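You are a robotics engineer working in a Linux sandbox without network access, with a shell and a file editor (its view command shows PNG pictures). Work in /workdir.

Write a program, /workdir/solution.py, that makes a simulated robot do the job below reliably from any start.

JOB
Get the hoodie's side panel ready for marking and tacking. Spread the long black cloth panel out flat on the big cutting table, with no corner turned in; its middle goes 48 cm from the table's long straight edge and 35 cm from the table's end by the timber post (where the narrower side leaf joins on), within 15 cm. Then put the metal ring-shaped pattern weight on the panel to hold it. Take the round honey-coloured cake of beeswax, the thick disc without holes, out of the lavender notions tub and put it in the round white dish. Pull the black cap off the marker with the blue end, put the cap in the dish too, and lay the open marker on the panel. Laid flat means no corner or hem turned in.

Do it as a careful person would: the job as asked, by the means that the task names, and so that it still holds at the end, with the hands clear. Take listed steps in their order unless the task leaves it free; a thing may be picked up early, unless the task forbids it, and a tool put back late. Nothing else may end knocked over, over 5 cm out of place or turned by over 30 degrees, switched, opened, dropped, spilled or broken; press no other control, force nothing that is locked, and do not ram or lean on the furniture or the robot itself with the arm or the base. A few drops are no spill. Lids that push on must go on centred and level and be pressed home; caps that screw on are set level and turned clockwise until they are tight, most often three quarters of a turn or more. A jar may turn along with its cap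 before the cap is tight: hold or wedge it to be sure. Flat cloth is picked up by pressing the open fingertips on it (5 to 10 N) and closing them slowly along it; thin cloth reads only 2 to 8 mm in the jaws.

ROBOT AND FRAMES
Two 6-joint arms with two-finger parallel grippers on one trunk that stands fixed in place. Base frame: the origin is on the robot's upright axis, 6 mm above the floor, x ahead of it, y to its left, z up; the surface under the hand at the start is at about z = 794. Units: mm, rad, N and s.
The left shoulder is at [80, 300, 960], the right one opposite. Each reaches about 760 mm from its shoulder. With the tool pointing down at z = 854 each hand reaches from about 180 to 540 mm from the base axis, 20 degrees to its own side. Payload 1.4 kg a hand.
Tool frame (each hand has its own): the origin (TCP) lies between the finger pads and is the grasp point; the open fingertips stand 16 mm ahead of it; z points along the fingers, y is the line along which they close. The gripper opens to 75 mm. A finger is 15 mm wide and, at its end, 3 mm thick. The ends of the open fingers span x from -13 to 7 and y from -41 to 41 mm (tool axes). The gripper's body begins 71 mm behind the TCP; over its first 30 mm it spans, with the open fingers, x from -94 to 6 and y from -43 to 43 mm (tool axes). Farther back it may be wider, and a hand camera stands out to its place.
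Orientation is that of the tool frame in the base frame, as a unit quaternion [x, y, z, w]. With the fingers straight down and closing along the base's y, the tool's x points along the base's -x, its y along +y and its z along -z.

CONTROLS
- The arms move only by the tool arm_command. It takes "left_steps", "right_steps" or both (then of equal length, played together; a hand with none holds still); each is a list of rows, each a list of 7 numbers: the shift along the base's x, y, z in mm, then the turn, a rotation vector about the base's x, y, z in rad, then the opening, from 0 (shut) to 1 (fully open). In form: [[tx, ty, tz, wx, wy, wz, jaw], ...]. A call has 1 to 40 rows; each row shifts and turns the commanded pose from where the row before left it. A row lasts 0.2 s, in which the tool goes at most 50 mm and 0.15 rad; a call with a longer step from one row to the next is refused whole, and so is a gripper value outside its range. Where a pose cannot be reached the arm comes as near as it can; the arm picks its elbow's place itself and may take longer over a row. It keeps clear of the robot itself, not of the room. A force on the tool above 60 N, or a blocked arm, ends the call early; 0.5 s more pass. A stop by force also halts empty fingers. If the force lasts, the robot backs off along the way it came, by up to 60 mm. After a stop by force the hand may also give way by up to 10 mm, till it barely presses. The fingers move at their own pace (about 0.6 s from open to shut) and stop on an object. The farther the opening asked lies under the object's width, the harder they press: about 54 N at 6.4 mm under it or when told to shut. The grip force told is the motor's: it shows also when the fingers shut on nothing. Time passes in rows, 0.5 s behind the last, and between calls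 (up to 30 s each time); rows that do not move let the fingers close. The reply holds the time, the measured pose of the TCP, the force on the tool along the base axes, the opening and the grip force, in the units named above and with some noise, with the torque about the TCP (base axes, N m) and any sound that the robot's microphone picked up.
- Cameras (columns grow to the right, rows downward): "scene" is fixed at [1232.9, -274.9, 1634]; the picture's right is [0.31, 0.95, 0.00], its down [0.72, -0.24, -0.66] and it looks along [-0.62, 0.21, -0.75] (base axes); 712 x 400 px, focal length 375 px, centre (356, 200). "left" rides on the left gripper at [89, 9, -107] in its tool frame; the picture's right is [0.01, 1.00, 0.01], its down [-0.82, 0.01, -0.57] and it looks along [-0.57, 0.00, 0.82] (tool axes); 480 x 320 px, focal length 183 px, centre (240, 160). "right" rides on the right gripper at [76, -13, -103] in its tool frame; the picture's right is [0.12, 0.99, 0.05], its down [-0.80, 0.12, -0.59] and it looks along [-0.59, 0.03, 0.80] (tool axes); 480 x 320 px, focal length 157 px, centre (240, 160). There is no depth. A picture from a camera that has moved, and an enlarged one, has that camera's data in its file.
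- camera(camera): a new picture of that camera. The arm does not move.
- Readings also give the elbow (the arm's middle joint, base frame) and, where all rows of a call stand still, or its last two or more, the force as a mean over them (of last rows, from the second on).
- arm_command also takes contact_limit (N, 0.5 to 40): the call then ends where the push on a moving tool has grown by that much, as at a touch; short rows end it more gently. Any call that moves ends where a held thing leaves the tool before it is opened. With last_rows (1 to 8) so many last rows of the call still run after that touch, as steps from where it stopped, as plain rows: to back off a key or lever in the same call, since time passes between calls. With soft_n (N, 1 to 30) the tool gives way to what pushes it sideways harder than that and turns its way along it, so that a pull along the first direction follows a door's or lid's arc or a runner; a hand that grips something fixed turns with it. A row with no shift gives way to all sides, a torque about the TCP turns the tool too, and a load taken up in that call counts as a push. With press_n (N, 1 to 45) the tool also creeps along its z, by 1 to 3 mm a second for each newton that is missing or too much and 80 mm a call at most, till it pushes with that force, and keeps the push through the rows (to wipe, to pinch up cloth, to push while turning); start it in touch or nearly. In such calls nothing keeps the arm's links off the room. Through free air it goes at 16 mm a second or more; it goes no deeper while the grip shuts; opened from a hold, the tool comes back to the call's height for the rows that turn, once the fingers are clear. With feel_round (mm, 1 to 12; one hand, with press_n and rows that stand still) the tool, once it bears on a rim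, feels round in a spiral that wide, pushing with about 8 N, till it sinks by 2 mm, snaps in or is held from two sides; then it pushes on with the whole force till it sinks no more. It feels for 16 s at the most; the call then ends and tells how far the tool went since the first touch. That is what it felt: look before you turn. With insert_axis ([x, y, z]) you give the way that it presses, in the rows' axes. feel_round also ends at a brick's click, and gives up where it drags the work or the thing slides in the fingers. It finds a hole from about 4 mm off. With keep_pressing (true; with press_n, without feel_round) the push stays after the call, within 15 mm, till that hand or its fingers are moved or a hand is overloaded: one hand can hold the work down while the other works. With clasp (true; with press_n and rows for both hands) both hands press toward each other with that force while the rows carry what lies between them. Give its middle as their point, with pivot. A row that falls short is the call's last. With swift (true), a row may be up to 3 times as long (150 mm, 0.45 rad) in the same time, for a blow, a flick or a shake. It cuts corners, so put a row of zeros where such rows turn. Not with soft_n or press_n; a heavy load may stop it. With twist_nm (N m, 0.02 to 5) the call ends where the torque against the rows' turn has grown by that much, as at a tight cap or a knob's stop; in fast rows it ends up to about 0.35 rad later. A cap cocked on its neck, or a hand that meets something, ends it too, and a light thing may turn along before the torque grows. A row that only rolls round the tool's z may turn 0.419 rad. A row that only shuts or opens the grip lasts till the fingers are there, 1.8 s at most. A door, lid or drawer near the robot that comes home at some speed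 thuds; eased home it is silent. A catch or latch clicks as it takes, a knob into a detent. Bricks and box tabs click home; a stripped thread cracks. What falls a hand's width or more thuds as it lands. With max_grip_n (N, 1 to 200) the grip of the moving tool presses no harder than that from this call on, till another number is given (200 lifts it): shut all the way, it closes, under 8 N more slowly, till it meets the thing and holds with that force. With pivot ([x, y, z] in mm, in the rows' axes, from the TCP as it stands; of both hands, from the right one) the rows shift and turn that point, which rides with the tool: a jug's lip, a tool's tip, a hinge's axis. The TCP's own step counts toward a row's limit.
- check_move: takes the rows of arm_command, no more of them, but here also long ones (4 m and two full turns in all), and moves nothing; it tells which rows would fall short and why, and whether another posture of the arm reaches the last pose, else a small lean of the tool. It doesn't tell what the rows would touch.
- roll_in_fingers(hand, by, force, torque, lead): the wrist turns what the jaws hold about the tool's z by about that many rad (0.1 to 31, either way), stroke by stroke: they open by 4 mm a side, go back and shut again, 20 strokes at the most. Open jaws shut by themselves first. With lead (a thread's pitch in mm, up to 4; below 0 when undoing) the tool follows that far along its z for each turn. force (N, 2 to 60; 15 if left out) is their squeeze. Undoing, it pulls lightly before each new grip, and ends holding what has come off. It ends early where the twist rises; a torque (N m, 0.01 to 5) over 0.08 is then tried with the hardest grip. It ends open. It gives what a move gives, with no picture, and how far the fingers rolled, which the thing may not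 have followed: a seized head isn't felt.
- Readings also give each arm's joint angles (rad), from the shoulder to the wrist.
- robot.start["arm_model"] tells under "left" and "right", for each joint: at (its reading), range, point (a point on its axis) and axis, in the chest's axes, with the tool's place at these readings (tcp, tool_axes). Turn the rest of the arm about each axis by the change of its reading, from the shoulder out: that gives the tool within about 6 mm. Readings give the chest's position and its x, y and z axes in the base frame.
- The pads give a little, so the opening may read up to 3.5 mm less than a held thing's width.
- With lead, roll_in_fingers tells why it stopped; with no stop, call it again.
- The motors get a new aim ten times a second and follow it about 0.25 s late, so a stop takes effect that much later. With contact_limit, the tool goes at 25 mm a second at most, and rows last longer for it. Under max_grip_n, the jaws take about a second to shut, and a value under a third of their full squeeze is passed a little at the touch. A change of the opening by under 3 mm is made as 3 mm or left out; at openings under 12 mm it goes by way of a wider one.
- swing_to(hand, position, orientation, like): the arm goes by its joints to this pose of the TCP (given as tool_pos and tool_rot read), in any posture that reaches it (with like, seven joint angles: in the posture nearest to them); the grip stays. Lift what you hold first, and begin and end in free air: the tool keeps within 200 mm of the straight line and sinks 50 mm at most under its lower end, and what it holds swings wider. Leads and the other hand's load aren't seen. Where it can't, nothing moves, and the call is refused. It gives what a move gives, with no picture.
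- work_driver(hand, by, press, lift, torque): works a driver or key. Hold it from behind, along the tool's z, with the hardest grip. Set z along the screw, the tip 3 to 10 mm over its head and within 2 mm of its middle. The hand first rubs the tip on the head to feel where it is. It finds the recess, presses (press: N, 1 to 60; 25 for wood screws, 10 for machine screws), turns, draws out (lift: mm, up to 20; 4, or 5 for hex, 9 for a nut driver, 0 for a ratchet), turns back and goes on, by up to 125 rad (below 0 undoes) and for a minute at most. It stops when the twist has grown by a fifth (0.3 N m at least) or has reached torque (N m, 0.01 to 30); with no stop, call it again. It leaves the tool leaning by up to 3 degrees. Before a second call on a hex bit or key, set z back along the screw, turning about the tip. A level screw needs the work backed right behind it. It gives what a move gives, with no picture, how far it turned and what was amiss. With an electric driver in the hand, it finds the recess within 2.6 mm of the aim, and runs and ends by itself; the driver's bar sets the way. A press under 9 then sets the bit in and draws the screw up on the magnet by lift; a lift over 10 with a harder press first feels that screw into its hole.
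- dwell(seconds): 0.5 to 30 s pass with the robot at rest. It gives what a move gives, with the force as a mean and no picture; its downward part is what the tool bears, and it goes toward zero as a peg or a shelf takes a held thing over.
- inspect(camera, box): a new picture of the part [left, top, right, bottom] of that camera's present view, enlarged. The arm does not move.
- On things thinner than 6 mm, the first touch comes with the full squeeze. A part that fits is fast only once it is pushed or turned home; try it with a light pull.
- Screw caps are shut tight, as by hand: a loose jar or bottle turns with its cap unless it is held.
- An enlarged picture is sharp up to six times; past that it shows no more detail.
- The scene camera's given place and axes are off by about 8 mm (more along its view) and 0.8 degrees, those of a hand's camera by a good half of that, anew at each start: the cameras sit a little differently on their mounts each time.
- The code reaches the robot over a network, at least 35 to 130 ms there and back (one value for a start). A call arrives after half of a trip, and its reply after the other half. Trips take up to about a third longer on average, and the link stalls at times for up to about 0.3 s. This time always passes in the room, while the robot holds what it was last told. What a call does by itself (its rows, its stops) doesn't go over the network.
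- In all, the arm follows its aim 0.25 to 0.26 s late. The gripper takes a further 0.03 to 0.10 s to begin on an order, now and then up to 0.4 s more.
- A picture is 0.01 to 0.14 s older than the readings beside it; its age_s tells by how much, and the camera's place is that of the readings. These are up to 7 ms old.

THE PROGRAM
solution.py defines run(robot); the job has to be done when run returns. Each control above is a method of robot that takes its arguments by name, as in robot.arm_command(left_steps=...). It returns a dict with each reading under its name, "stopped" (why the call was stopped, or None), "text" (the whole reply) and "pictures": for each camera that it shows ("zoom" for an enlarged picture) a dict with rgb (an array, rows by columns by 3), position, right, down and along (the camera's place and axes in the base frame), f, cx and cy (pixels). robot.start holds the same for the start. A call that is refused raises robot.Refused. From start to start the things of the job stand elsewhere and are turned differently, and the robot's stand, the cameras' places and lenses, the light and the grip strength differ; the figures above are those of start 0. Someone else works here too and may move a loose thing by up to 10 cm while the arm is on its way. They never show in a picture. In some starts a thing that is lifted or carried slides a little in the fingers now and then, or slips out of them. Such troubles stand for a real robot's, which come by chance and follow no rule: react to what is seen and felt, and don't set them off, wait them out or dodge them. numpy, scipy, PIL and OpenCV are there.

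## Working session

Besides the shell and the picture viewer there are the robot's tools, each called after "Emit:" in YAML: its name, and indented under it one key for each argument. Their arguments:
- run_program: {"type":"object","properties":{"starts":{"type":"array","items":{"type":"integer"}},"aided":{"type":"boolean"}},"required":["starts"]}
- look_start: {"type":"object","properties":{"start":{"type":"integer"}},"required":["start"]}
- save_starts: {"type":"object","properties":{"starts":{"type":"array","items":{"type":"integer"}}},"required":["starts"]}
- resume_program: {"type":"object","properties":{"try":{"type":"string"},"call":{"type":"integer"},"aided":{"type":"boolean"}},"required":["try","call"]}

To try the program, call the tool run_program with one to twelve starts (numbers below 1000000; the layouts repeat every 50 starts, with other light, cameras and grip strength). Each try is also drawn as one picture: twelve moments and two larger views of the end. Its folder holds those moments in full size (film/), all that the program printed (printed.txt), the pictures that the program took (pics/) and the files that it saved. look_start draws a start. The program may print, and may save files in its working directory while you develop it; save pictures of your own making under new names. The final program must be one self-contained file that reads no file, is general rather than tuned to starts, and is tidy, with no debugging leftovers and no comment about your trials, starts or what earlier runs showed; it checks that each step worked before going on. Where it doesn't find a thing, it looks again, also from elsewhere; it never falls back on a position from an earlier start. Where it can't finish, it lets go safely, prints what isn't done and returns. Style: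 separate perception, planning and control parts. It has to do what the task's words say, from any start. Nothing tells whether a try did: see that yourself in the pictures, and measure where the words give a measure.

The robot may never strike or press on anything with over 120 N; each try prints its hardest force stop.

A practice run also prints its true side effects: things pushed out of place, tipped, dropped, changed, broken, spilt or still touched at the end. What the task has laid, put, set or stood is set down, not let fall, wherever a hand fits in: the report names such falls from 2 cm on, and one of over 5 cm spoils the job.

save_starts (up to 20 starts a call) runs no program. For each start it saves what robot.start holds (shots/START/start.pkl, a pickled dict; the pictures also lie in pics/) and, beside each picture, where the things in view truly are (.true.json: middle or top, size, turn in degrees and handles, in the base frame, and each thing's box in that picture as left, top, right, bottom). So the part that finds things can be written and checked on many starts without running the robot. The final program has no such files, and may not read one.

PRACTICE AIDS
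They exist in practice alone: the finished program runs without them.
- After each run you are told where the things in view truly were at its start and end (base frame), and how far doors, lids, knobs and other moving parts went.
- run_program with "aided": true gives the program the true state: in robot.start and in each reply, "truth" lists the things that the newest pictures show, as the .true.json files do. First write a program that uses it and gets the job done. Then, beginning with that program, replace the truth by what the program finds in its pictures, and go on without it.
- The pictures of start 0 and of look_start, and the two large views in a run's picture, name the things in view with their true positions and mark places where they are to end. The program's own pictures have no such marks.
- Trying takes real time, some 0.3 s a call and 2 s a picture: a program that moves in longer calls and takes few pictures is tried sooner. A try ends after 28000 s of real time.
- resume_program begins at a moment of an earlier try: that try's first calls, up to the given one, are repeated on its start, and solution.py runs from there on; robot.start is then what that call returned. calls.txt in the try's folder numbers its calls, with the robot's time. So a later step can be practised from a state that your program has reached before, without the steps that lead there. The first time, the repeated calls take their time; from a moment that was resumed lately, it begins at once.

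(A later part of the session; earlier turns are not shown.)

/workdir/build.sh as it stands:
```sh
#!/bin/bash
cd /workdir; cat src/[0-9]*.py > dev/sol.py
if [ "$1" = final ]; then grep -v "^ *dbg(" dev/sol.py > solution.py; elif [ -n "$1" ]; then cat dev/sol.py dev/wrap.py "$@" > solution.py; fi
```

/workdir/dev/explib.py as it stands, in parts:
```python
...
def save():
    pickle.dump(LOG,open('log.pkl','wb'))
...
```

View /workdir/runs/036_start202/film.png

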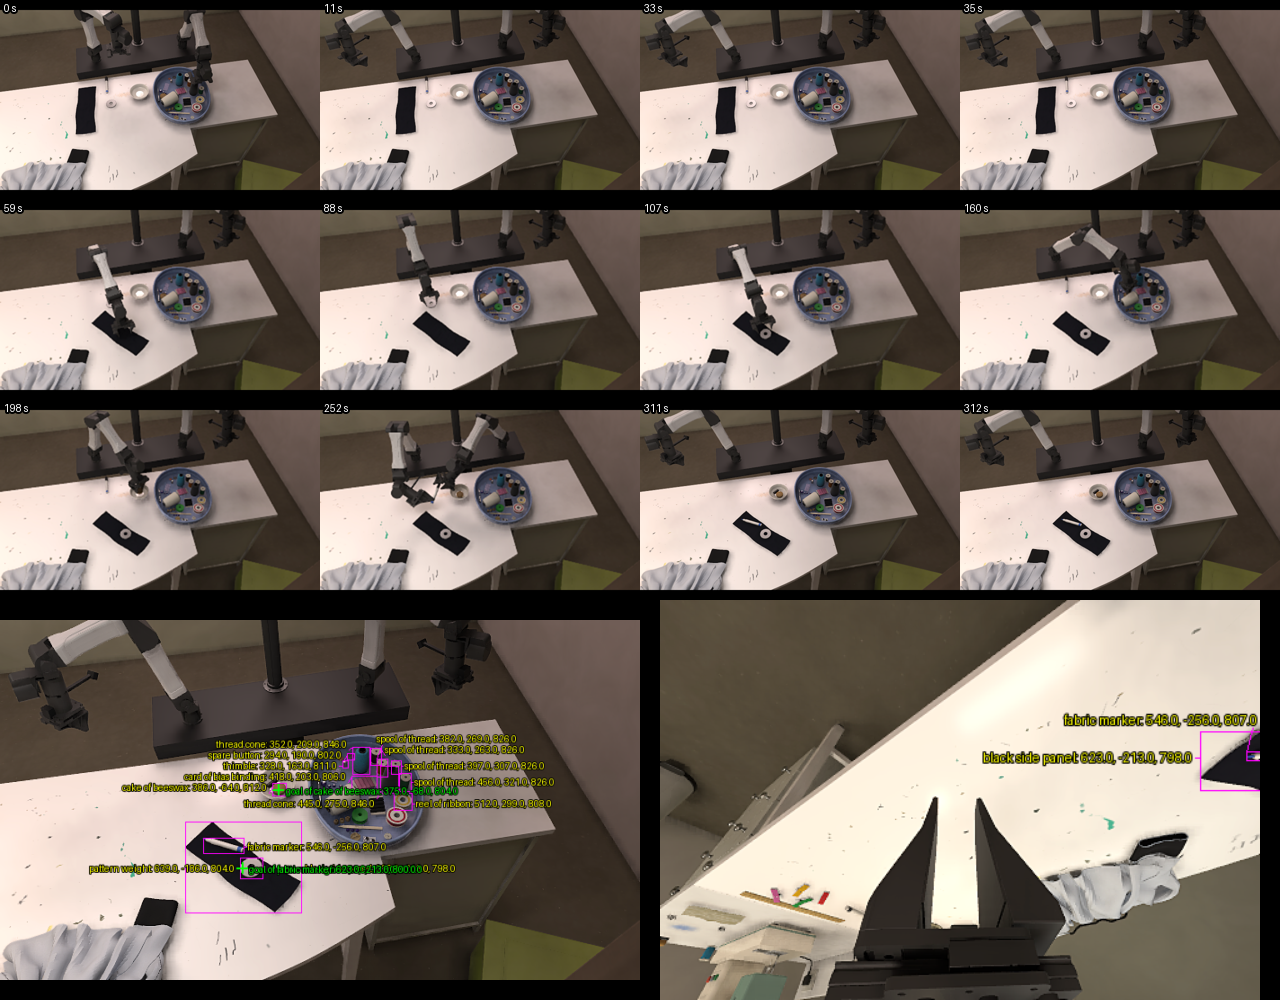

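```bash
cd /workdir; cat > dev/lastz.py <<'E'
import sys,glob,numpy as np
from PIL import Image,ImageDraw
n=int(sys.argv[2]) if len(sys.argv)>2 else 8
rows=[]
for d in sorted(glob.glob('/workdir/runs/'+sys.argv[1])):
    z=sorted(glob.glob(d+'/pics/*_zoom.png'))[-n:]
    r=[]
    for f in z:
        im=Image.open(f).convert('RGB'); s=im.size
        im=im.resize((200,120)); ImageDraw.Draw(im).text((2,2),d.split('start')[1]+' '+f.split('/')[-1][:3]+str(s),fill=(255,0,0)); r.append(np.array(im))
    rows.append(np.hstack(r))
Image.fromarray(np.vstack(rows)).save('/workdir/view/lastz.png')
E
ls -d view dev/view 2>/dev/null; mkdir -p view; python3 dev/lastz.py '036_start20[012]' 7
```

```text
view
```

View /workdir/view/lastz.png

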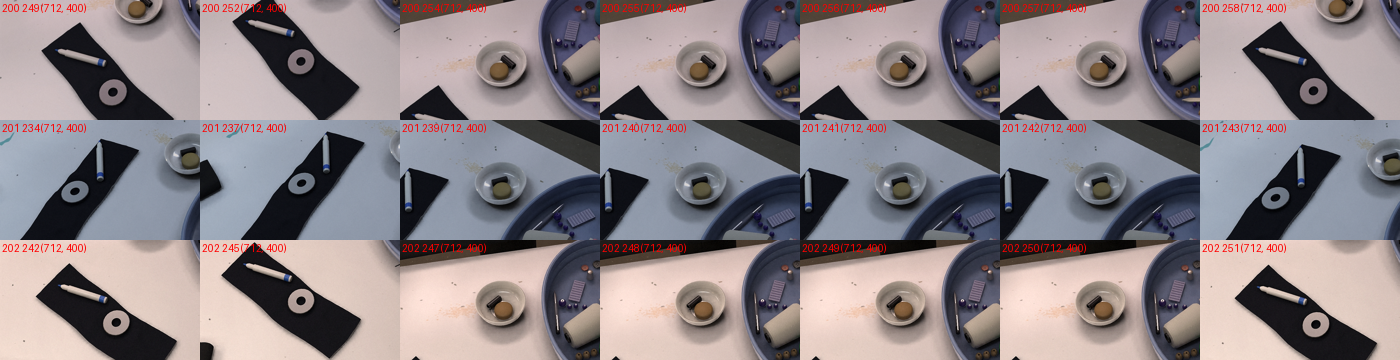

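```bash
cd /workdir; cat > dev/lastz.py <<'E'
import sys,glob,numpy as np
from PIL import Image,ImageDraw
cells=[]
for d in sorted(glob.glob('/workdir/runs/'+sys.argv[1])):
    z=sorted(glob.glob(d+'/pics/*_zoom.png'))
    a=Image.open(z[-6]).convert('RGB').resize((356,200))
    b=Image.open(z[-2]).convert('RGB').crop((226,70,486,330)).resize((200,200))
    im=Image.fromarray(np.hstack([np.array(a),np.array(b)])); ImageDraw.Draw(im).text((2,2),d.split('start')[1],fill=(255,0,0))
    cells.append(np.array(im))
while len(cells)%3: cells.append(cells[0]*0)
Image.fromarray(np.vstack([np.hstack(cells[i:i+3]) for i in range(0,len(cells),3)])).save('/workdir/view/lastz.png')
E
python3 dev/lastz.py '036*'
```

```text
(no output)
```

View /workdir/view/lastz.png

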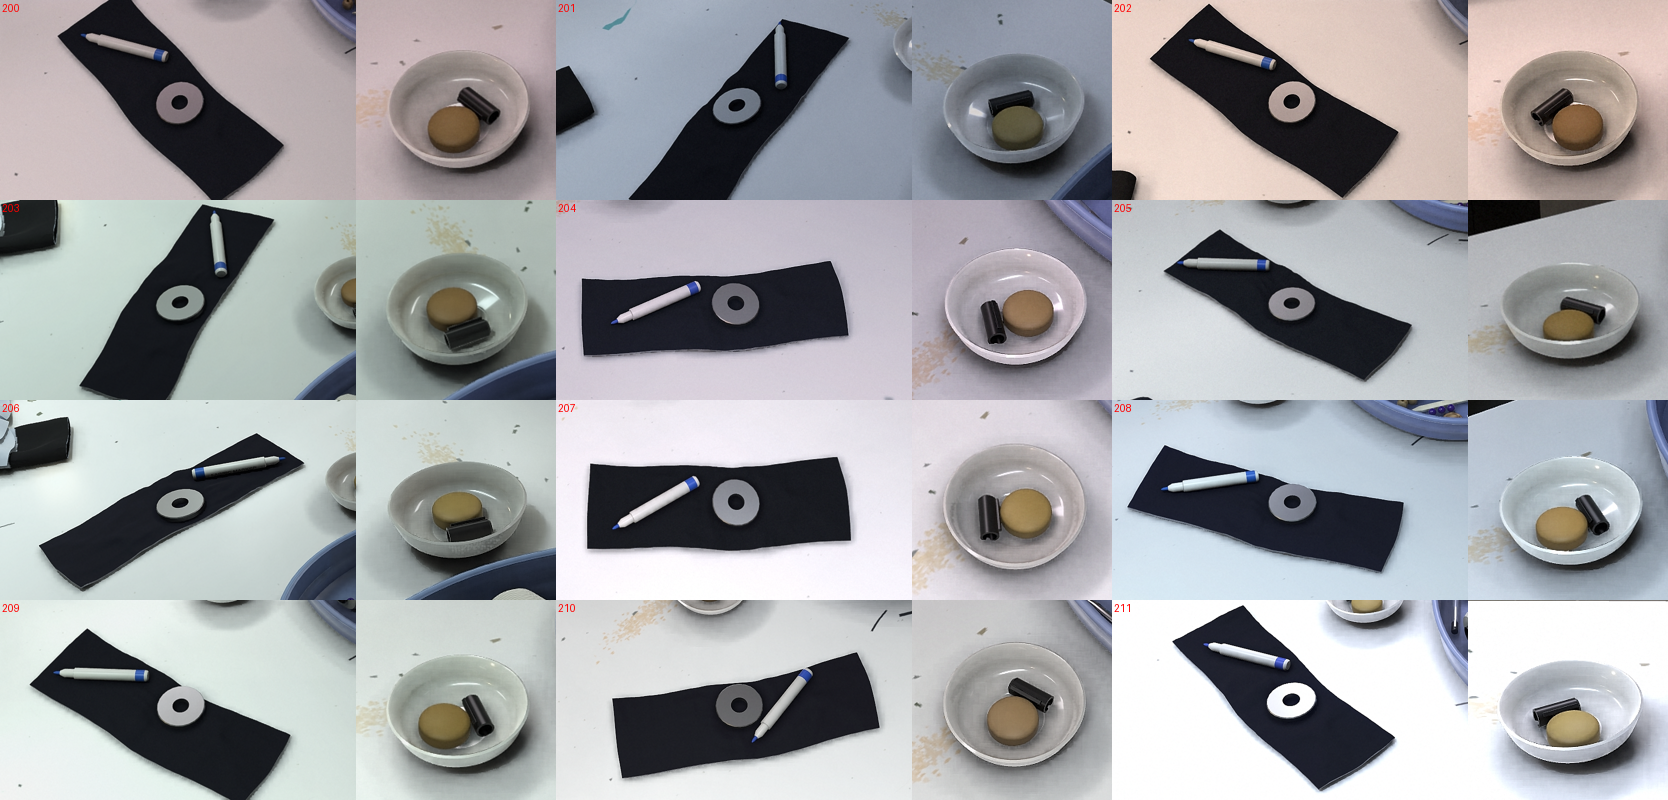

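```bash
cd /workdir; cat src/60_job.py
```

```text
# ======================================================================================
# The job
# ======================================================================================

class Kind(NamedTuple):
    """One of the things of the job: how it is found, its shape, and how it is gripped."""
    name: str
    find: Callable
    top: float                            # height over the table at which it is sighted
    radius: float                         # half its width between the fingers
    ends: tuple = None                    # of a long thing, along its axis from where it is sighted
    plan_grasp: Callable = None
    opening: float = MAX_OPENING
    grip_force: float = 50.0
    look_heights: tuple = (80, 50)        # from which a hand looks at it on the way down

    def spine(self, sighting):
        """Points along the thing's middle line."""
        if self.ends is None:
            return np.array([sighting.pos])
        return sighting.pos + np.outer(np.linspace(*self.ends, 7), sighting.axis)


DISH = Kind("dish", find_dish, DISH_HEIGHT, DISH_RADIUS)
RING = Kind("ring weight", find_ring, RING_HEIGHT, RING_RADIUS, None, plan_ring_grasp,
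            look_heights=(80, 45, 22))
WAX = Kind("beeswax", find_wax, TUB_FLOOR + WAX_HEIGHT, WAX_RADIUS, None, plan_wax_grasp,
           WAX_OPENING, 25.0)
MARKER = Kind("marker", find_marker, BAND_HEIGHT, MARKER_RADIUS,
              (-BAND_TO_END, MARKER_LENGTH - BAND_TO_END), plan_any_marker_grasp,
              MARKER_OPENING, 55.0)
CAP = Kind("cap", find_cap, CAP_RADIUS, CAP_RADIUS, (-15, 15), plan_cap_grasp, MARKER_OPENING, 45.0)

PARKING = {"left": Pose(np.array([250.0, 480, 1000]), attitude(30 * DEG, 10 * DEG)),
           "right": Pose(np.array([170.0, -600, 1000]), attitude(-40 * DEG, 10 * DEG))}
WAITING = Pose(np.array([470.0, -540, 0]), attitude(-25 * DEG, 15 * DEG))     # with a load
# Places from which the hands overlook the work area: hand, x, y, heading and tilt in degrees.
LOOKOUTS = (("right", 310, -300, 0, 3), ("right", 330, -110, 10, 5), ("right", 310, -480, 0, 3),
            ("right", 500, -330, 0, 15), ("right", 490, -170, 10, 15), ("left", 330, 90, -5, 5),
            ("left", 330, 250, 0, 3), ("left", 370, -50, -40, 5), ("right", 260, -200, -40, 0),
            ("right", 460, -450, -85, 0))
ATTEMPTS = 5


class Bench:
    """What is known of the work area, and the ways to look at it."""

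    def __init__(self, rig):
        self.rig = rig
        self.table_z = TABLE_Z
        self.edge = self.panel = self.tub = None
        self.other_cloth = []
        self.things = {}

    def obstacles(self, *without):
        """The table's edge and all that is known to stand on the table, but for these kinds."""
        z = self.table_z
        found = [Obstacle(outline, 0, z + 10) for outline in self.other_cloth]
        if self.edge:
            found.append(beyond(self.edge))
        if self.tub is not None:
            found.append(Obstacle(self.tub, 0, z + (TUB_HEIGHT if WAX in without else 100)))
        return found + [self.obstacle(kind) for kind in self.things if kind not in without]

    def obstacle(self, kind):
        return Obstacle(kind.spine(self.things[kind]), kind.radius, self.table_z + kind.top + 4)

    def travel(self, arm, pose, *without):
        """Takes a hand to a pose, or as near as it reaches, over whatever is in the way."""
        pose = need(arm.chain.within_reach(pose), f"the {arm.name} hand cannot reach there")
        pace = 25.0 if arm.load else 45.0
        if norm(pose.pos - arm.pose.pos) < 60 and norm(turn_of(pose.rot @ arm.pose.rot.T)) < 0.3:
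            arm.move(pose, pace)
        else:
            arm.play(plan_route(arm.chain, arm.aim, pose, arm.body(), self.obstacles(*without),
                                self.table_z, pace))

    def park(self, *arms):
        """Takes hands out of the way. With a load, the right one stays low over the table."""
        for arm in arms or self.rig.arms:
            waits = arm.load and arm is self.rig.right
            pose = WAITING.raised_to(self.table_z + 45) if waits else PARKING[arm.name]
            if norm(arm.aim.pos - pose.pos) > 40:
                self.travel(arm, pose)

    def note(self, kind, view, near=None):
        """Looks for a thing in a view, and remembers where it is if it is there."""
        if kind is not WAX and self.tub is not None:
            view = replace(view, hidden=view.hidden.copy())
            view.hide([0.88 * self.tub + 0.12 * self.tub.mean(axis=0)], 0)
        thing = kind.find(view, self.table_z + kind.top, near)
        if not thing or beyond(self.edge).aside(thing.pos) < -10:
            return None
        self.things[kind] = thing
        return thing

    def glance(self, kind):
        """Looks for a thing with the scene camera: where it was, then all over the table."""
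        known = self.things.get(kind)
        middle = np.array([420.0, self.tub[:, 1].min() - 190, self.table_z])
        return (known and self.note(kind, self.rig.scene_view(known.pos, 130), known.pos)
                or self.note(kind, self.rig.scene_view(middle, 250)))

    def lookouts(self, near):
        """Views from the free hands, from one place after another, the nearest first."""
        def distance(lookout):
            return norm(near[:2] - [100, 0] - lookout[1:3])

        for name, x, y, yaw, tilt in sorted(LOOKOUTS, key=distance):
            arm = getattr(self.rig, name)
            if not arm.load:
                self.park(self.rig.other(arm))
                self.travel(arm, Pose(np.array([x, y, self.table_z + 165]),
                                      attitude(*degrees(yaw, tilt))))
                yield self.rig.hand_view(arm)

    def search(self, kind, near):
        """Finds a thing anywhere in the work area with the hands' cameras."""
        self.things.pop(kind, None)
        for view in self.lookouts(near):
            if self.note(kind, view, near) or self.note(kind, view):
                return self.things[kind]
        self.park()
        return need(self.glance(kind) or self.note(kind, self.rig.scene_view()),
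                    f"the {kind.name} is nowhere to be seen")

    def locate(self, kind):
        """Where a thing is now."""
        known = self.things.get(kind)
        usual = self.tub.mean(axis=0) - [0, 80, 0] if kind is WAX else WORK_MIDDLE
        return self.glance(kind) or self.search(kind, known.pos if known else usual)

    def recall(self, kind):
        """Where a thing was last seen."""
        return self.things.get(kind) or self.locate(kind)

    def look_into_dish(self, mask_of):
        """A thing of some colour in the dish, by the scene camera or else by a hand's; or None."""
        dish = self.locate(DISH)
        for view in itertools.chain([self.rig.scene_view(dish.pos, 130)],
                                    itertools.islice(self.lookouts(dish.pos), 2)):
            dish = self.note(DISH, view, dish.pos) or dish
            thing = find_in_dish(view, dish.pos, mask_of)
            if thing:
                return thing
        return None

    def first_seen(self, find, near, name):
        """What a finder sees with the scene camera, or else with a hand's camera."""
        self.park()
        for view in itertools.chain([self.rig.scene_view()], self.lookouts(near)):
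            found = find(view, self.table_z)
            if found is not None:
                return found, view
        raise Trouble(f"the {name} is nowhere to be seen")

    def see_panel(self):
        near = self.panel.middle if self.panel else WORK_MIDDLE
        self.panel, view = self.first_seen(find_panel, near, "panel")
        self.other_cloth = find_other_cloth(view, self.panel)
        return self.panel

    def see_furniture(self):
        self.tub, _ = self.first_seen(find_tub, WORK_MIDDLE, "tub")
        self.edge, _ = self.first_seen(find_long_edge, WORK_MIDDLE, "table's long edge")

    def see_table_end(self):
        """A point on the table's end, from the scene camera or else from the left hand."""
        arm, end = self.rig.left, find_table_end(self.rig.scene_view(), self.edge)
        for y in (150, 50, 250):
            if end is None:
                place = np.array([580, y, self.table_z + 200])
                self.travel(arm, Pose(place, attitude(0, 38 * DEG)))
                end = find_table_end(self.rig.hand_view(arm), self.edge)
        need(end is not None, "the table's end is not to be seen")
        return end

    def calibrate(self, arm, bare):
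        """Finds how a hand's camera sits, from its fingertips against a bare part of the table."""
        toward = flat(bare - arm.chain.foot)
        tilt = np.arctan2(norm(toward) - 470, 150) - 33 * DEG
        arm.jaw, views = MAX_OPENING, []
        for yaw in yaw_of(toward) + degrees(4, -4, 12, -12, -24):
            if arm.camera_shift is None:
                self.park(self.rig.other(arm))
                place = at_height(arm.chain.foot + 470 * heading(yaw), self.table_z + 160)
                self.travel(arm, Pose(place, attitude(yaw, tilt)))
                pos, rot = arm.pose
                views.append(self.rig.hand_view(arm).moved(pos, rot.T, -pos))
                arm.camera_shift = find_camera_shift(views, arm.opening)

    def align_scene_camera(self):
        """Shifts the scene camera so that it sees the panel where the right hand does."""
        arm, panel = self.rig.right, self.panel
        for back in (130, 170, 90):
            self.travel(arm, Pose(panel.middle - back * heading(panel.yaw) + 100 * UP,
                                  attitude(panel.yaw)))
            by_hand = match_panel(self.rig.hand_view(arm), panel)
            by_scene = match_panel(self.rig.scene_view(), panel)
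            if by_hand and by_scene:
                shift = flat(by_hand.middle - by_scene.middle)
                self.rig.scene_shift += shift
                return shift
        raise Trouble("the right hand does not see the panel")

    def felt_table(self, arm):
        """Takes the table's height from fingertips that stand on it."""
        rise = arm.pose.carry(TIP_CORNER)[2] - self.table_z
        self.table_z += rise
        self.edge.point[2] += rise
        self.rig.scene_shift[2] += rise


class Handler:
    """Takes things up and sets them down."""

    def __init__(self, rig, bench):
        self.rig, self.bench = rig, bench
        self.made_room = False

    def close_in(self, arm, kind, plan_grasp, felt_top=None):
        """Lowers a hand over a thing look by look, anew if it has moved; returns the grasp."""
        bench = self.bench

        def grasp_of(thing):
            return need(plan_grasp(arm.chain, thing, bench.obstacles(kind)),
                        f"the {kind.name} is out of the {arm.name} hand's reach", OutOfReach)

        for _ in range(4):
            bench.park(self.rig.other(arm))
            thing = bench.things[kind]
            grasp = grasp_of(thing)
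            for height in kind.look_heights:
                stand_off = 20 * backward(grasp) if kind is WAX else 0
                bench.travel(arm, grasp.shifted(height * UP + stand_off))
                view = self.rig.hand_view(arm)
                seen = bench.note(kind, view, thing.pos)
                if not seen:
                    bench.search(kind, thing.pos)
                    break
                if felt_top:
                    seen.pos = view.on_plane(view.project(seen.pos),
                                             np.clip(seen.pos[2], felt_top - 2.5, felt_top + 1.5))
                if norm(flat(seen.pos - thing.pos)) > 30:
                    break
                grasp = grasp.shifted(seen.pos - thing.pos) if seen.axis is None else grasp_of(seen)
                thing = seen
            else:
                return grasp
        raise Trouble(f"the {kind.name} was not seen twice in the same place")

    def make_room(self, arm, grasp):
        """Makes room for the fingers on both sides of the wax, where it is hemmed in in the tub.

        With the fingertips on its top it is slid away from the wall and most of the way back. Its
        upright side moves small things along without upsetting them. Returns the top's height.
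        """
        across, inward = grasp.rot[:, 1], self.bench.tub.mean(axis=0) - grasp.pos
        side = across * np.sign(inward @ across)
        arm.open_to(13)
        need(arm.touch_down(grasp.shifted(WAX_HEIGHT * UP), 8, 12), "the fingers felt no beeswax")
        arm.push([arm.pose], -5 * UP)
        top = arm.pose.carry(TIP_CORNER)[2]
        arm.shove(25 * side)
        arm.shove(-24 * side)
        arm.lift_off(25)
        arm.open_to(WAX_OPENING)
        self.made_room = True
        return top

    def take(self, arm, kind, plan_grasp):
        """Grips a thing where it lies, and lifts it."""
        if arm.load:
            self.put_aside(arm)
        arm.jaw = kind.opening
        grasp = self.close_in(arm, kind, plan_grasp)
        if kind is WAX and Obstacle(self.bench.tub).aside(grasp.pos) < 0 and not self.made_room:
            grasp = self.close_in(arm, kind, plan_grasp, self.make_room(arm, grasp))
        tilt = tilt_of(grasp.rot)
        if kind is RING:
            grasp = levelled(grasp, self.bench.things[kind])
        touched = arm.touch_down(grasp, kind.top + 4, 15)
        if kind is WAX:
            arm.open_to(2 * kind.radius + 2)          # slip in between it and its neighbours
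            arm.sink(Pose(at_height(arm.pose.pos, grasp.pos[2]), grasp.rot), 10)
        elif touched and arm is self.rig.right and abs(arm.pose.pos[2] - grasp.pos[2]) < 12:
            self.bench.felt_table(arm)
        arm.ease()
        arm.grip(Load(kind, grasp.local(kind.spine(self.bench.things[kind])), tilt))
        del self.bench.things[kind]
        arm.lift_off(14 if kind is WAX else 25)
        if kind is WAX:
            for back, up in ((12, 35), (20, 65)):
                arm.move(grasp.shifted(back * backward(grasp) + up * UP))

    def take_with_any(self, arms, kind, plan_grasp):
        """Takes a thing with the first of these hands that can; returns that hand, or None."""
        for arm in arms:
            self.bench.park()
            if plan_grasp(arm.chain, self.bench.locate(kind), self.bench.obstacles(kind)):
                with suppress(OutOfReach):
                    self.take(arm, kind, plan_grasp)
                    return arm
        return None

    def fetch(self, kind, arms, plan_grasp=None):
        """Gets a thing into one of these hands; if it lies awkwardly, it is moved first."""
        for arm in self.rig.arms:
            if arm.holds(kind) and arm in arms:
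                return arm
            if arm.holds(kind):
                self.put_aside(arm)
        for _ in range(3):
            arm = self.take_with_any(arms, kind, plan_grasp or kind.plan_grasp)
            if arm:
                return arm
            self.put_aside(need(self.take_with_any(self.rig.arms[::-1], kind, kind.plan_grasp),
                                f"the {kind.name} is out of reach"))
        raise Trouble(f"the {kind.name} cannot be brought to hand")

    def set_down(self, arm, pose, late=25):
        """Lowers what a hand holds until it bears, at most `late` below the pose, and lets go."""
        kind, spine, _ = arm.load
        if arm.touch_down(pose, 10, late):
            arm.ease()
        points = arm.pose.carry(spine)
        arm.open_to(arm.opening + 10)
        axis = kind.ends and unit(flat(points[-1] - points[0]))
        place = points[0] - kind.ends[0] * axis if kind.ends else points[0]
        self.bench.things[kind] = Sighting(place, axis)
        arm.lift_off(45)

    def put_aside(self, arm, keep_clear=None):
        """Sets what a hand holds down on a bare spot of the table."""
        bench, (kind, spine, tilt) = self.bench, arm.load
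        keep_clear = bench.panel.outline if keep_clear is None else keep_clear
        obstacles = bench.obstacles() + [Obstacle(keep_clear, 0, bench.table_z)]
        spot = need(plan_spare_spot(arm.chain, spine, tilt, self.rig.right.chain, bench.table_z,
                                    obstacles), f"there is no bare spot for the {kind.name}")
        bench.park(self.rig.other(arm))
        bench.travel(arm, spot.shifted(35 * UP))
        self.set_down(arm, spot)
        bench.park(arm)

    def put_on_panel(self, arm, plan_spot):
        """Sets what a hand holds down on the panel, following the panel if that is moved."""
        bench = self.bench
        for _ in range(3):
            middle = at_height(bench.panel.middle, bench.table_z + 2)
            panel = bench.panel.moved(middle, bench.panel.yaw)
            spot = need(plan_spot(panel), f"the panel has no spot for the {arm.load.kind.name}")
            bench.travel(arm, spot.shifted(35 * UP))
            now = match_panel(self.rig.scene_view(), panel)
            if not now or norm(now.middle - panel.middle) < 12:
                break
            bench.panel = now
        self.set_down(arm, spot)

    def put_in_dish(self, arm, plan_spot, late):
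        """Sets what a hand holds down in the dish, as the hand's own camera sees the dish."""
        bench = self.bench
        for _ in range(4):
            dish = bench.recall(DISH)
            spot = need(plan_spot(dish), f"the {arm.name} hand cannot reach into the dish")
            bench.travel(arm, spot.shifted(65 * UP), arm.load.kind)
            view = self.rig.hand_view(arm)
            seen = (fit_dish(view, dish.pos) or bench.note(DISH, view, dish.pos)
                    or bench.locate(DISH))
            bench.things[DISH] = seen
            if norm(flat(seen.pos - dish.pos)) < 25:
                self.set_down(arm, spot.shifted(seen.pos - dish.pos), late)
                return
        raise Trouble("the dish was not seen twice in the same place")


class Job:
    """The steps of the job. Each one starts from the state of things and can be tried again."""

    def __init__(self, robot):
        self.rig = Rig(robot)
        self.left, self.right = self.rig.arms
        self.bench = Bench(self.rig)
        self.handler = Handler(self.rig, self.bench)
        self.goal = self.spread = None
        self.uncapped = False

    def steps(self):
        """Each step's name, what does it, and what tells that it is done."""
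        return (("spreading the panel", self.spread_panel, self.panel_is_spread),
                ("weighting the panel", self.weight_panel, lambda: self.is_on_panel(RING)),
                ("putting the beeswax in the dish", self.move_wax,
                 lambda: self.is_in_dish(WAX, honey_mask)),
                ("pulling the cap off", self.pull_cap, lambda: self.uncapped),
                ("putting the cap in the dish", self.move_cap,
                 lambda: self.is_in_dish(CAP, cap_mask)),
                ("laying the marker on the panel", self.lay_marker,
                 lambda: self.is_on_panel(MARKER)))

    def get_ready(self):
        bench = self.bench
        for arm in self.rig.arms:
            arm.jaw = MAX_OPENING
            arm.line(arm.aim.raised_to(960))
        bench.see_furniture()
        bench.see_panel()
        end = bench.see_table_end()
        for arm in self.rig.arms:
            bench.calibrate(arm, bench.edge.goal(end))
        end += bench.align_scene_camera()
        bench.see_furniture()
        self.spread, self.goal = bench.see_panel(), bench.edge.goal(end)

    # ---- Checks

    def panel_miss(self):
        return norm(flat(self.bench.panel.middle - self.goal))

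    def things_within(self, outlines):
        """The kinds of things that were last seen within any of these outlines, or touching."""
        areas = [Obstacle(outline) for outline in outlines]
        return [kind for kind, thing in self.bench.things.items()
                if kind is not DISH and room_beside(kind.spine(thing), areas) < kind.radius + 3]

    def panel_is_flat(self):
        """Whether its hem reaches as far as it should; things that lie on it may hide a corner."""
        panel = self.bench.panel
        slack = 30 if self.things_within([panel.outline]) else 8
        dbg('flat', panel.shortfall(self.spread).max(), panel.area / self.spread.area, 'miss', self.panel_miss(), 'goal', self.goal)
        return panel.shortfall(self.spread).max() < slack and panel.area > 0.85 * self.spread.area

    def panel_is_spread(self):
        self.bench.see_panel()
        return self.panel_is_flat() and self.panel_miss() < GOAL_TOLERANCE - 8

    def is_laid(self, kind):
        """Whether no hand holds a thing; if so, the hands are taken out of the view."""
        held = any(arm.holds(kind) for arm in self.rig.arms)
        if not held:
            self.bench.park()
        return not held

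    def is_on_panel(self, kind):
        if not self.is_laid(kind):
            return False
        points = kind.spine(self.bench.locate(kind))
        outside = Obstacle(self.bench.see_panel().outline).aside(points)
        dbg('on panel', kind.name, outside)
        return np.median(outside) < -15 and outside.max() < 20

    def is_in_dish(self, kind, mask_of):
        if not self.is_laid(kind):
            return False
        bench = self.bench
        bench.things[kind] = bench.look_into_dish(mask_of) or bench.locate(kind)
        dish = bench.things[DISH].pos
        dbg('in dish', kind.name, bench.things[kind].pos - dish)
        return norm(flat(bench.things[kind].pos - dish)) < 0.75 * DISH_RADIUS

    # ---- The panel

    def spread_panel(self):
        """Draws the panel most of the way, smooths it if need be, and pushes it the rest."""
        self.bench.see_panel()
        if self.panel_miss() > GOAL_TOLERANCE + SLIDE_LEAD:
            self.slide(SLIDE_LEAD)
        for _ in range(2):
            if not self.panel_is_flat():
                self.drag(plan_smoothing(self.right.chain, self.bench.panel, self.spread))
        if self.panel_miss() > GOAL_TOLERANCE - 40:
            self.slide(0.0)

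    def slide(self, ahead):
        bench = self.bench
        for kind in (RING, DISH, MARKER):
            bench.locate(kind)
        panel = bench.see_panel()
        self.drag(plan_slide(self.right.chain, panel, self.goal, ahead, bench.obstacles()))

    def drag(self, way):
        """Clears the panel's way, presses the open fingertips on it and takes it along."""
        bench, arm, panel = self.bench, self.right, self.bench.panel
        need(way, "the hand cannot take the panel where it belongs")
        hems = [pose.carry(way[0].local(panel.outline)) for pose in way]
        if arm.load:
            self.handler.put_aside(arm, np.vstack(hems))
        for kind in self.things_within(hems):
            self.handler.put_aside(self.handler.fetch(kind, [arm]), np.vstack(hems))
        arm.jaw = SLIDE_OPENING
        bench.park(self.left)
        bench.travel(arm, way[0].shifted(50 * UP))
        now = match_panel(self.rig.scene_view(), panel)
        need(now and norm(now.middle - panel.middle) < 20, "the panel is no longer where it was")
        need(arm.touch_down(way[0], 22, 35), "the fingers felt no table under the panel")
        bench.felt_table(arm)
        way = [pose.shifted((arm.pose.pos[2] - way[0].pos[2]) * UP) for pose in way]
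        arm.push(way[:1], -7 * UP)
        arm.push(way[1:], -7 * UP + 1.5 * unit(flat(way[-1].pos - way[0].pos)))
        arm.lift_off(45)
        bench.see_panel()

    def weight_panel(self):
        arm = self.handler.fetch(RING, [self.right])
        self.handler.put_on_panel(arm, lambda panel: plan_ring_spot(
            arm.chain, panel, arm.load.tilt, self.bench.obstacles()))

    # ---- The wax

    def reaching_dish(self, arms, tilt):
        """Those of the hands that reach into the dish."""
        dish = self.bench.recall(DISH).pos
        return [arm for arm in arms
                if plan_wax_spot(arm.chain, dish - 20 * UP, tilt, [])]

    def move_wax(self):
        """Sets the wax on the dish's floor, a little to one side to leave room for the cap."""
        def plan_spot(dish):
            away = unit(flat(dish.pos - self.left.chain.foot))
            return plan_wax_spot(arm.chain, dish.pos + 5 * away - (DISH_HEIGHT - DISH_FLOOR) * UP,
                                 arm.load.tilt, self.bench.obstacles(WAX, DISH))

        arm = self.handler.fetch(WAX, self.reaching_dish([self.right, self.left], WAX_TILT))
        self.handler.put_in_dish(arm, plan_spot, 25)

    # ---- The marker

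    def pull_cap(self):
        holder, puller = self.right, self.left
        if holder.holds(MARKER):
            self.handler.put_aside(holder)            # to take a fresh hold
        self.handler.fetch(MARKER, [holder], plan_marker_grasp)
        self.bench.travel(holder, Meeting.barrel)
        holder.settle(Meeting.barrel, 3)
        self.grip_cap()
        start = puller.pose
        self.uncapped = need(self.rig.pull_apart(puller, holder, Meeting.to_tip),
                             "the cap does not come off")
        puller.line(start.shifted(25 * Meeting.to_tip))

    def grip_cap(self):
        """Finds the held marker's cap from several sides, and grips it."""
        arm, views = self.left, []
        arm.jaw = CAP_OPENING
        lookouts = [Pose.putting(arm.camera, place, Meeting.looking)
                    for place in Meeting.camera_places]
        self.bench.travel(arm, lookouts[0].shifted([-30, 60, 0]))
        for lookout in lookouts:
            arm.move(lookout, 20)
            views.append(self.rig.hand_view(arm, mask_other=False))
        cap = need(find_held_cap(views, Meeting.grip, Meeting.possible_axes()),
                   "the cap is not to be seen on the held marker")
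        grasp = Meeting.cap.shifted(cap.pos - Meeting.place)
        before = grasp.shifted(grasp.rot @ [-25, 0, -28])
        arm.move(before.shifted(35 * UP), 20)
        arm.move(before)
        arm.settle(grasp)
        swivel = angle_about(Meeting.hinge, Meeting.to_tip, cap.axis)
        if abs(swivel) > 15 * DEG:                    # steer it back
            arm.open_to(2 * CAP_RADIUS + 10)
            straight = turn(-swivel * Meeting.hinge) @ cap.axis
            arm.settle(grasp.shifted(GRIP_TO_CAP * (straight - cap.axis)))
        arm.grip(self.load_of_puller(CAP, 0.0))

    @staticmethod
    def load_of_puller(kind, behind_cap):
        sighting = Sighting(Meeting.place - behind_cap * Meeting.to_tip, Meeting.to_tip)
        return Load(kind, Meeting.cap.local(kind.spine(sighting)), CAP_TILT - 10 * DEG)

    def move_cap(self):
        bench = self.bench
        need(self.uncapped, "the cap is still on the marker")
        bench.park(self.right)
        wax, dish = bench.things.get(WAX), bench.things.get(DISH)
        wax_offset = wax.pos - dish.pos if wax and dish else 0
        arm = self.handler.fetch(CAP, self.reaching_dish([self.left, self.right], CAP_TILT))
        self.handler.put_in_dish(arm, lambda dish: plan_cap_spot(
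            arm.chain, dish.pos, dish.pos + wax_offset, arm.load.spine,
            bench.obstacles(WAX, DISH)), -2)

    def lay_marker(self):
        need(self.uncapped, "the cap is still on the marker")
        arm = self.handler.fetch(MARKER, [self.right], plan_marker_grasp)
        self.bench.park(self.left)
        self.handler.put_on_panel(arm, lambda panel: plan_marker_spot(
            arm.chain, panel, self.bench.obstacles()))

    # ---- When something goes wrong

    def attempt(self, name, do, done, check_first=False):
        """Does a step until it is seen to be done; tells whether it is."""
        for tried in range(ATTEMPTS):
            try:
                if (tried or check_first) and done():
                    return True
                do()
                if done():
                    return True
                print(f"{name}: not right yet")
            except Trouble as trouble:
                print(f"{name}: {trouble}")
                self.get_clear()
        return False

    def get_clear(self):
        """After a trouble: parts the hands if both are at the marker, and lifts them clear."""
        self.uncapped |= self.rig.heard_pop
        with suppress(Trouble):
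            self.rig.rest()
        if self.left.holds(CAP) and not self.right.holds(MARKER) and not self.uncapped:
            self.left.load = self.load_of_puller(MARKER, BAND_TO_GRIP + GRIP_TO_CAP)
        with suppress(Trouble):
            if self.right.holds(MARKER) and not self.uncapped:
                for arm in self.rig.arms:
                    arm.line(arm.pose, 12)
                if norm(self.left.pose.pos - Meeting.place) < 80:
                    self.left.open_to(CAP_OPENING)
                    self.left.line(self.left.pose.shifted(self.left.pose.rot @ [-35, 0, -45]))
        for arm in self.rig.arms:
            with suppress(Trouble):
                if arm.pose.pos[2] < self.bench.table_z + 50:
                    arm.lift_off(50)

    def finish(self):
        """Sets down whatever is still held, and takes the hands clear."""
        for arm in self.rig.arms:
            with suppress(Trouble):
                if arm.load:
                    self.handler.put_aside(arm)
                self.bench.park(arm)


def run(robot):
    """Does the steps in their order, then looks over all of them once more."""
    job = Job(robot)
    steps, done = job.steps(), []
    if job.attempt("measuring out the panel's place", job.get_ready, lambda: job.goal is not None):
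        done = [step for step in steps if job.attempt(*step)]
        done = [step for step in done if job.attempt(*step, check_first=True)]
    job.finish()
    if len(done) < len(steps):
        print("Not done: " + ", ".join(step[0] for step in steps if step not in done))
```

```bash
cd /workdir; grep -n "def plan_wax_grasp" -A45 src/40_plan.py; ./build.sh dev/none.py; cut -c1-110 runs/036_start202/calls.txt | sed -n 85,150p
```

```text
170:def plan_wax_grasp(chain, wax, obstacles):
171-    """A grasp across the wax that faces its bulky neighbour, so that the fingers pass beside it."""
172-    foot = wax.pos - WAX_HEIGHT * UP
173-    outside = [obstacle for obstacle in obstacles if obstacle.aside(foot) > 0]
174-    if wax.axis is None or outside == obstacles:
175-        outward = yaw_of(foot - chain.foot)
176-        yaws = [(4 * abs(off), outward + off) for off in np.arange(-90, 91, 10) * DEG]
177-    else:
178-        yaws = [(300 * off ** 2, yaw_of(wax.axis) + off) for off in np.arange(-45, 46, 5) * DEG]
179-    poses = ((cost + 30 * abs(tilt - WAX_TILT), standing(foot, attitude(yaw, tilt)))
180-             for cost, yaw in yaws for tilt in WAX_TILT + degrees(0, 3, 6, -8))
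181-    return plan_pose(chain, poses, WAX_OPENING, outside)
182-
183-
184-def plan_marker_grasp(chain, marker, obstacles):
185-    """The grasp for working with the marker: by its blue end, with the tip under the camera."""
186-    foot = marker.pos + BAND_TO_GRIP * marker.axis - BAND_HEIGHT * UP
187-    poses = ((100 * abs(off), standing(foot, attitude(yaw_of(-marker.axis) + off, MARKER_TILT)))
188-             for off in degrees(0, 10, -10))
189-    return plan_pose(chain, poses, MARKER_OPENING, obstacles)
190-
191-
192-def marker_in_hand():
193-    """The gripped point of the marker's axis and the way to its tip, in the tool frame."""
194-    grasp = standing(np.zeros(3), attitude(0, MARKER_TILT))
195-    return grasp.local(MARKER_RADIUS * UP), -grasp.rot[0]
196-
197-
198-def plan_rod_grasp(chain, foot, axis, obstacles):
199-    """Any grasp across a lying rod. If it is a little askew, the fingers straighten it."""
200-    poses = ((40 * abs(off) + 10 * tilt, standing(foot, attitude(yaw_of(way * axis) + off, tilt)))
201-             for way in (1, -1) for off in degrees(0, 15, -15, 30, -30) for tilt in degrees(22, 35))
202-    return plan_pose(chain, poses, MARKER_OPENING, obstacles)
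203-
204-
205-def plan_any_marker_grasp(chain, marker, obstacles):
206-    middle = marker.pos + (MARKER_LENGTH / 2 - BAND_TO_END) * marker.axis
207-    return plan_rod_grasp(chain, middle - BAND_HEIGHT * UP, marker.axis, obstacles)
208-
209-
210-def plan_cap_grasp(chain, cap, obstacles):
211-    return plan_rod_grasp(chain, cap.pos - CAP_RADIUS * UP, cap.axis, obstacles)
212-
213-
214-class Meeting:
215-    """How the two hands meet at the marker: one holds the barrel, the other the cap.
85 120.6 s arm_command
86 120.7 s camera
87 125.9 s arm_command
88 131.1 s arm_command
89 131.2 s camera
90 131.5 s inspect
91 131.6 s inspect
92 137.1 s arm_command
93 137.1 s inspect
94 143.6 s arm_command
95 143.6 s camera
96 146.0 s arm_command
97 146.1 s camera
98 148.3 s arm_command
99 149.5 s arm_command
100 150.9 s arm_command
101 151.7 s arm_command
102 152.5 s arm_command
103 153.3 s arm_command
104 154.2 s arm_command
105 155.2 s arm_command
106 158.4 s arm_command
107 159.8 s arm_command
108 162.9 s arm_command
109 164.9 s arm_command
110 166.1 s arm_command
111 167.9 s arm_command
112 168.8 s arm_command
113 170.0 s arm_command
114 171.0 s arm_command
115 171.1 s camera
116 173.2 s arm_command
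117 173.3 s camera
118 175.8 s arm_command
119 177.2 s arm_command
120 177.9 s arm_command
121 178.7 s arm_command
122 179.5 s arm_command
123 180.3 s arm_command
124 181.0 s arm_command
125 181.8 s arm_command
126 182.6 s arm_command
127 183.6 s arm_command
128 184.3 s arm_command
129 185.1 s arm_command
130 185.9 s arm_command
131 187.4 s arm_command
132 189.0 s arm_command
133 190.0 s arm_command
134 191.2 s arm_command
135 192.3 s arm_command
136 195.6 s arm_command
137 195.6 s camera
138 197.9 s arm_command
139 199.2 s arm_command
140 200.0 s arm_command
141 200.8 s arm_command
142 201.7 s arm_command
143 202.4 s arm_command
144 203.4 s arm_command
145 204.8 s arm_command
146 206.2 s arm_command
147 211.7 s arm_command
148 211.8 s inspect
149 212.0 s inspect
150 212.2 s inspect
```

Emit:
run_program:
  starts: [202]
  aided: true

```text
start 202: the program ran to its end; ended at 311 s after 224 calls; force stops 0; side effects: none; picture: runs/037_start202/film.png
truly, at the start (base frame, mm): black side panel middle [415.0, -396.0, 798.0], its own corners [[251.0, -325.0, 798.0], [242.0, -437.0, 798.0], [578.0, -460.0, 798.0], [587.0, -349.0, 798.0]], 100% lying open; left end of the cutting table top [672.0, -167.0, 797.0], turned -93.0 degrees; pattern weight middle [410.0, -245.0, 801.0], turned -11.0 degrees; cake of beeswax middle [431.0, 79.0, 809.0], turned 77.0 degrees; sorting dish top [374.0, -61.0, 804.0], turned -93.0 degrees; fabric marker middle [259.0, -258.0, 805.0], turned -92.0 degrees; spool of thread middle [391.0, 301.0, 826.0], turned -93.0 degrees; thread cone middle [440.0, 268.0, 846.0], turned -93.0 degrees; spool of thread middle [376.0, 263.0, 826.0], turned -93.0 degrees; spool of thread middle [450.0, 315.0, 826.0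], turned -93.0 degrees; spool of thread middle [327.0, 258.0, 826.0], turned -93.0 degrees; thread cone middle [346.0, 204.0, 846.0], turned -93.0 degrees; card of bias binding middle [411.0, 197.0, 806.0], turned -85.0 degrees; reel of ribbon middle [506.0, 292.0, 808.0], turned -93.0 degrees; notions tub middle [450.0, 186.0, 823.0], turned -93.0 degrees; card of bias binding middle [502.0, 211.0, 806.0], turned -9.0 degrees
truly, at the end (base frame, mm): black side panel middle [623.0, -212.0, 798.0], its own corners [[455.0, -272.0, 798.0], [523.0, -360.0, 798.0], [784.0, -145.0, 798.0], [713.0, -59.0, 798.0]], 100% lying open; left end of the cutting table top [672.0, -167.0, 797.0], turned -93.0 degrees; pattern weight middle [640.0, -186.0, 804.0], turned -10.0 degrees; cake of beeswax middle [386.0, -58.0, 812.0], turned 94.0 degrees; sorting dish top [376.0, -65.0, 804.0], turned -91.0 degrees; fabric marker middle [549.0, -254.0, 807.0], turned -31.0 degrees; spool of thread middle [396.0, 306.0, 826.0], turned -93.0 degrees; spool of thread middle [331.0, 262.0, 826.0], turned -93.0 degrees; spool of thread middle [381.0, 267.0, 826.0], turned -93.0 degrees; spool of thread middle [454.0, 320.0, 826.0], turned -93.0 degrees; thread cone middle [444.0, 273.0, 846.0], turned -93.0 degrees; thread cone middle [351.0, 208.0, 846.0], turned -93.0 degrees; spare button middle [293.0, 189.0, 802.0], turned -93.0 degrees; reel of ribbon middle [510.0, 297.0, 808.0], turned -93.0 degrees; card of bias binding middle [417.0, 201.0, 806.0], turned -85.0 degrees; thimble middle [326.0, 161.0, 811.0], turned -93.0 degrees
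putting the beeswax in the dish: the beeswax is out of reach
```

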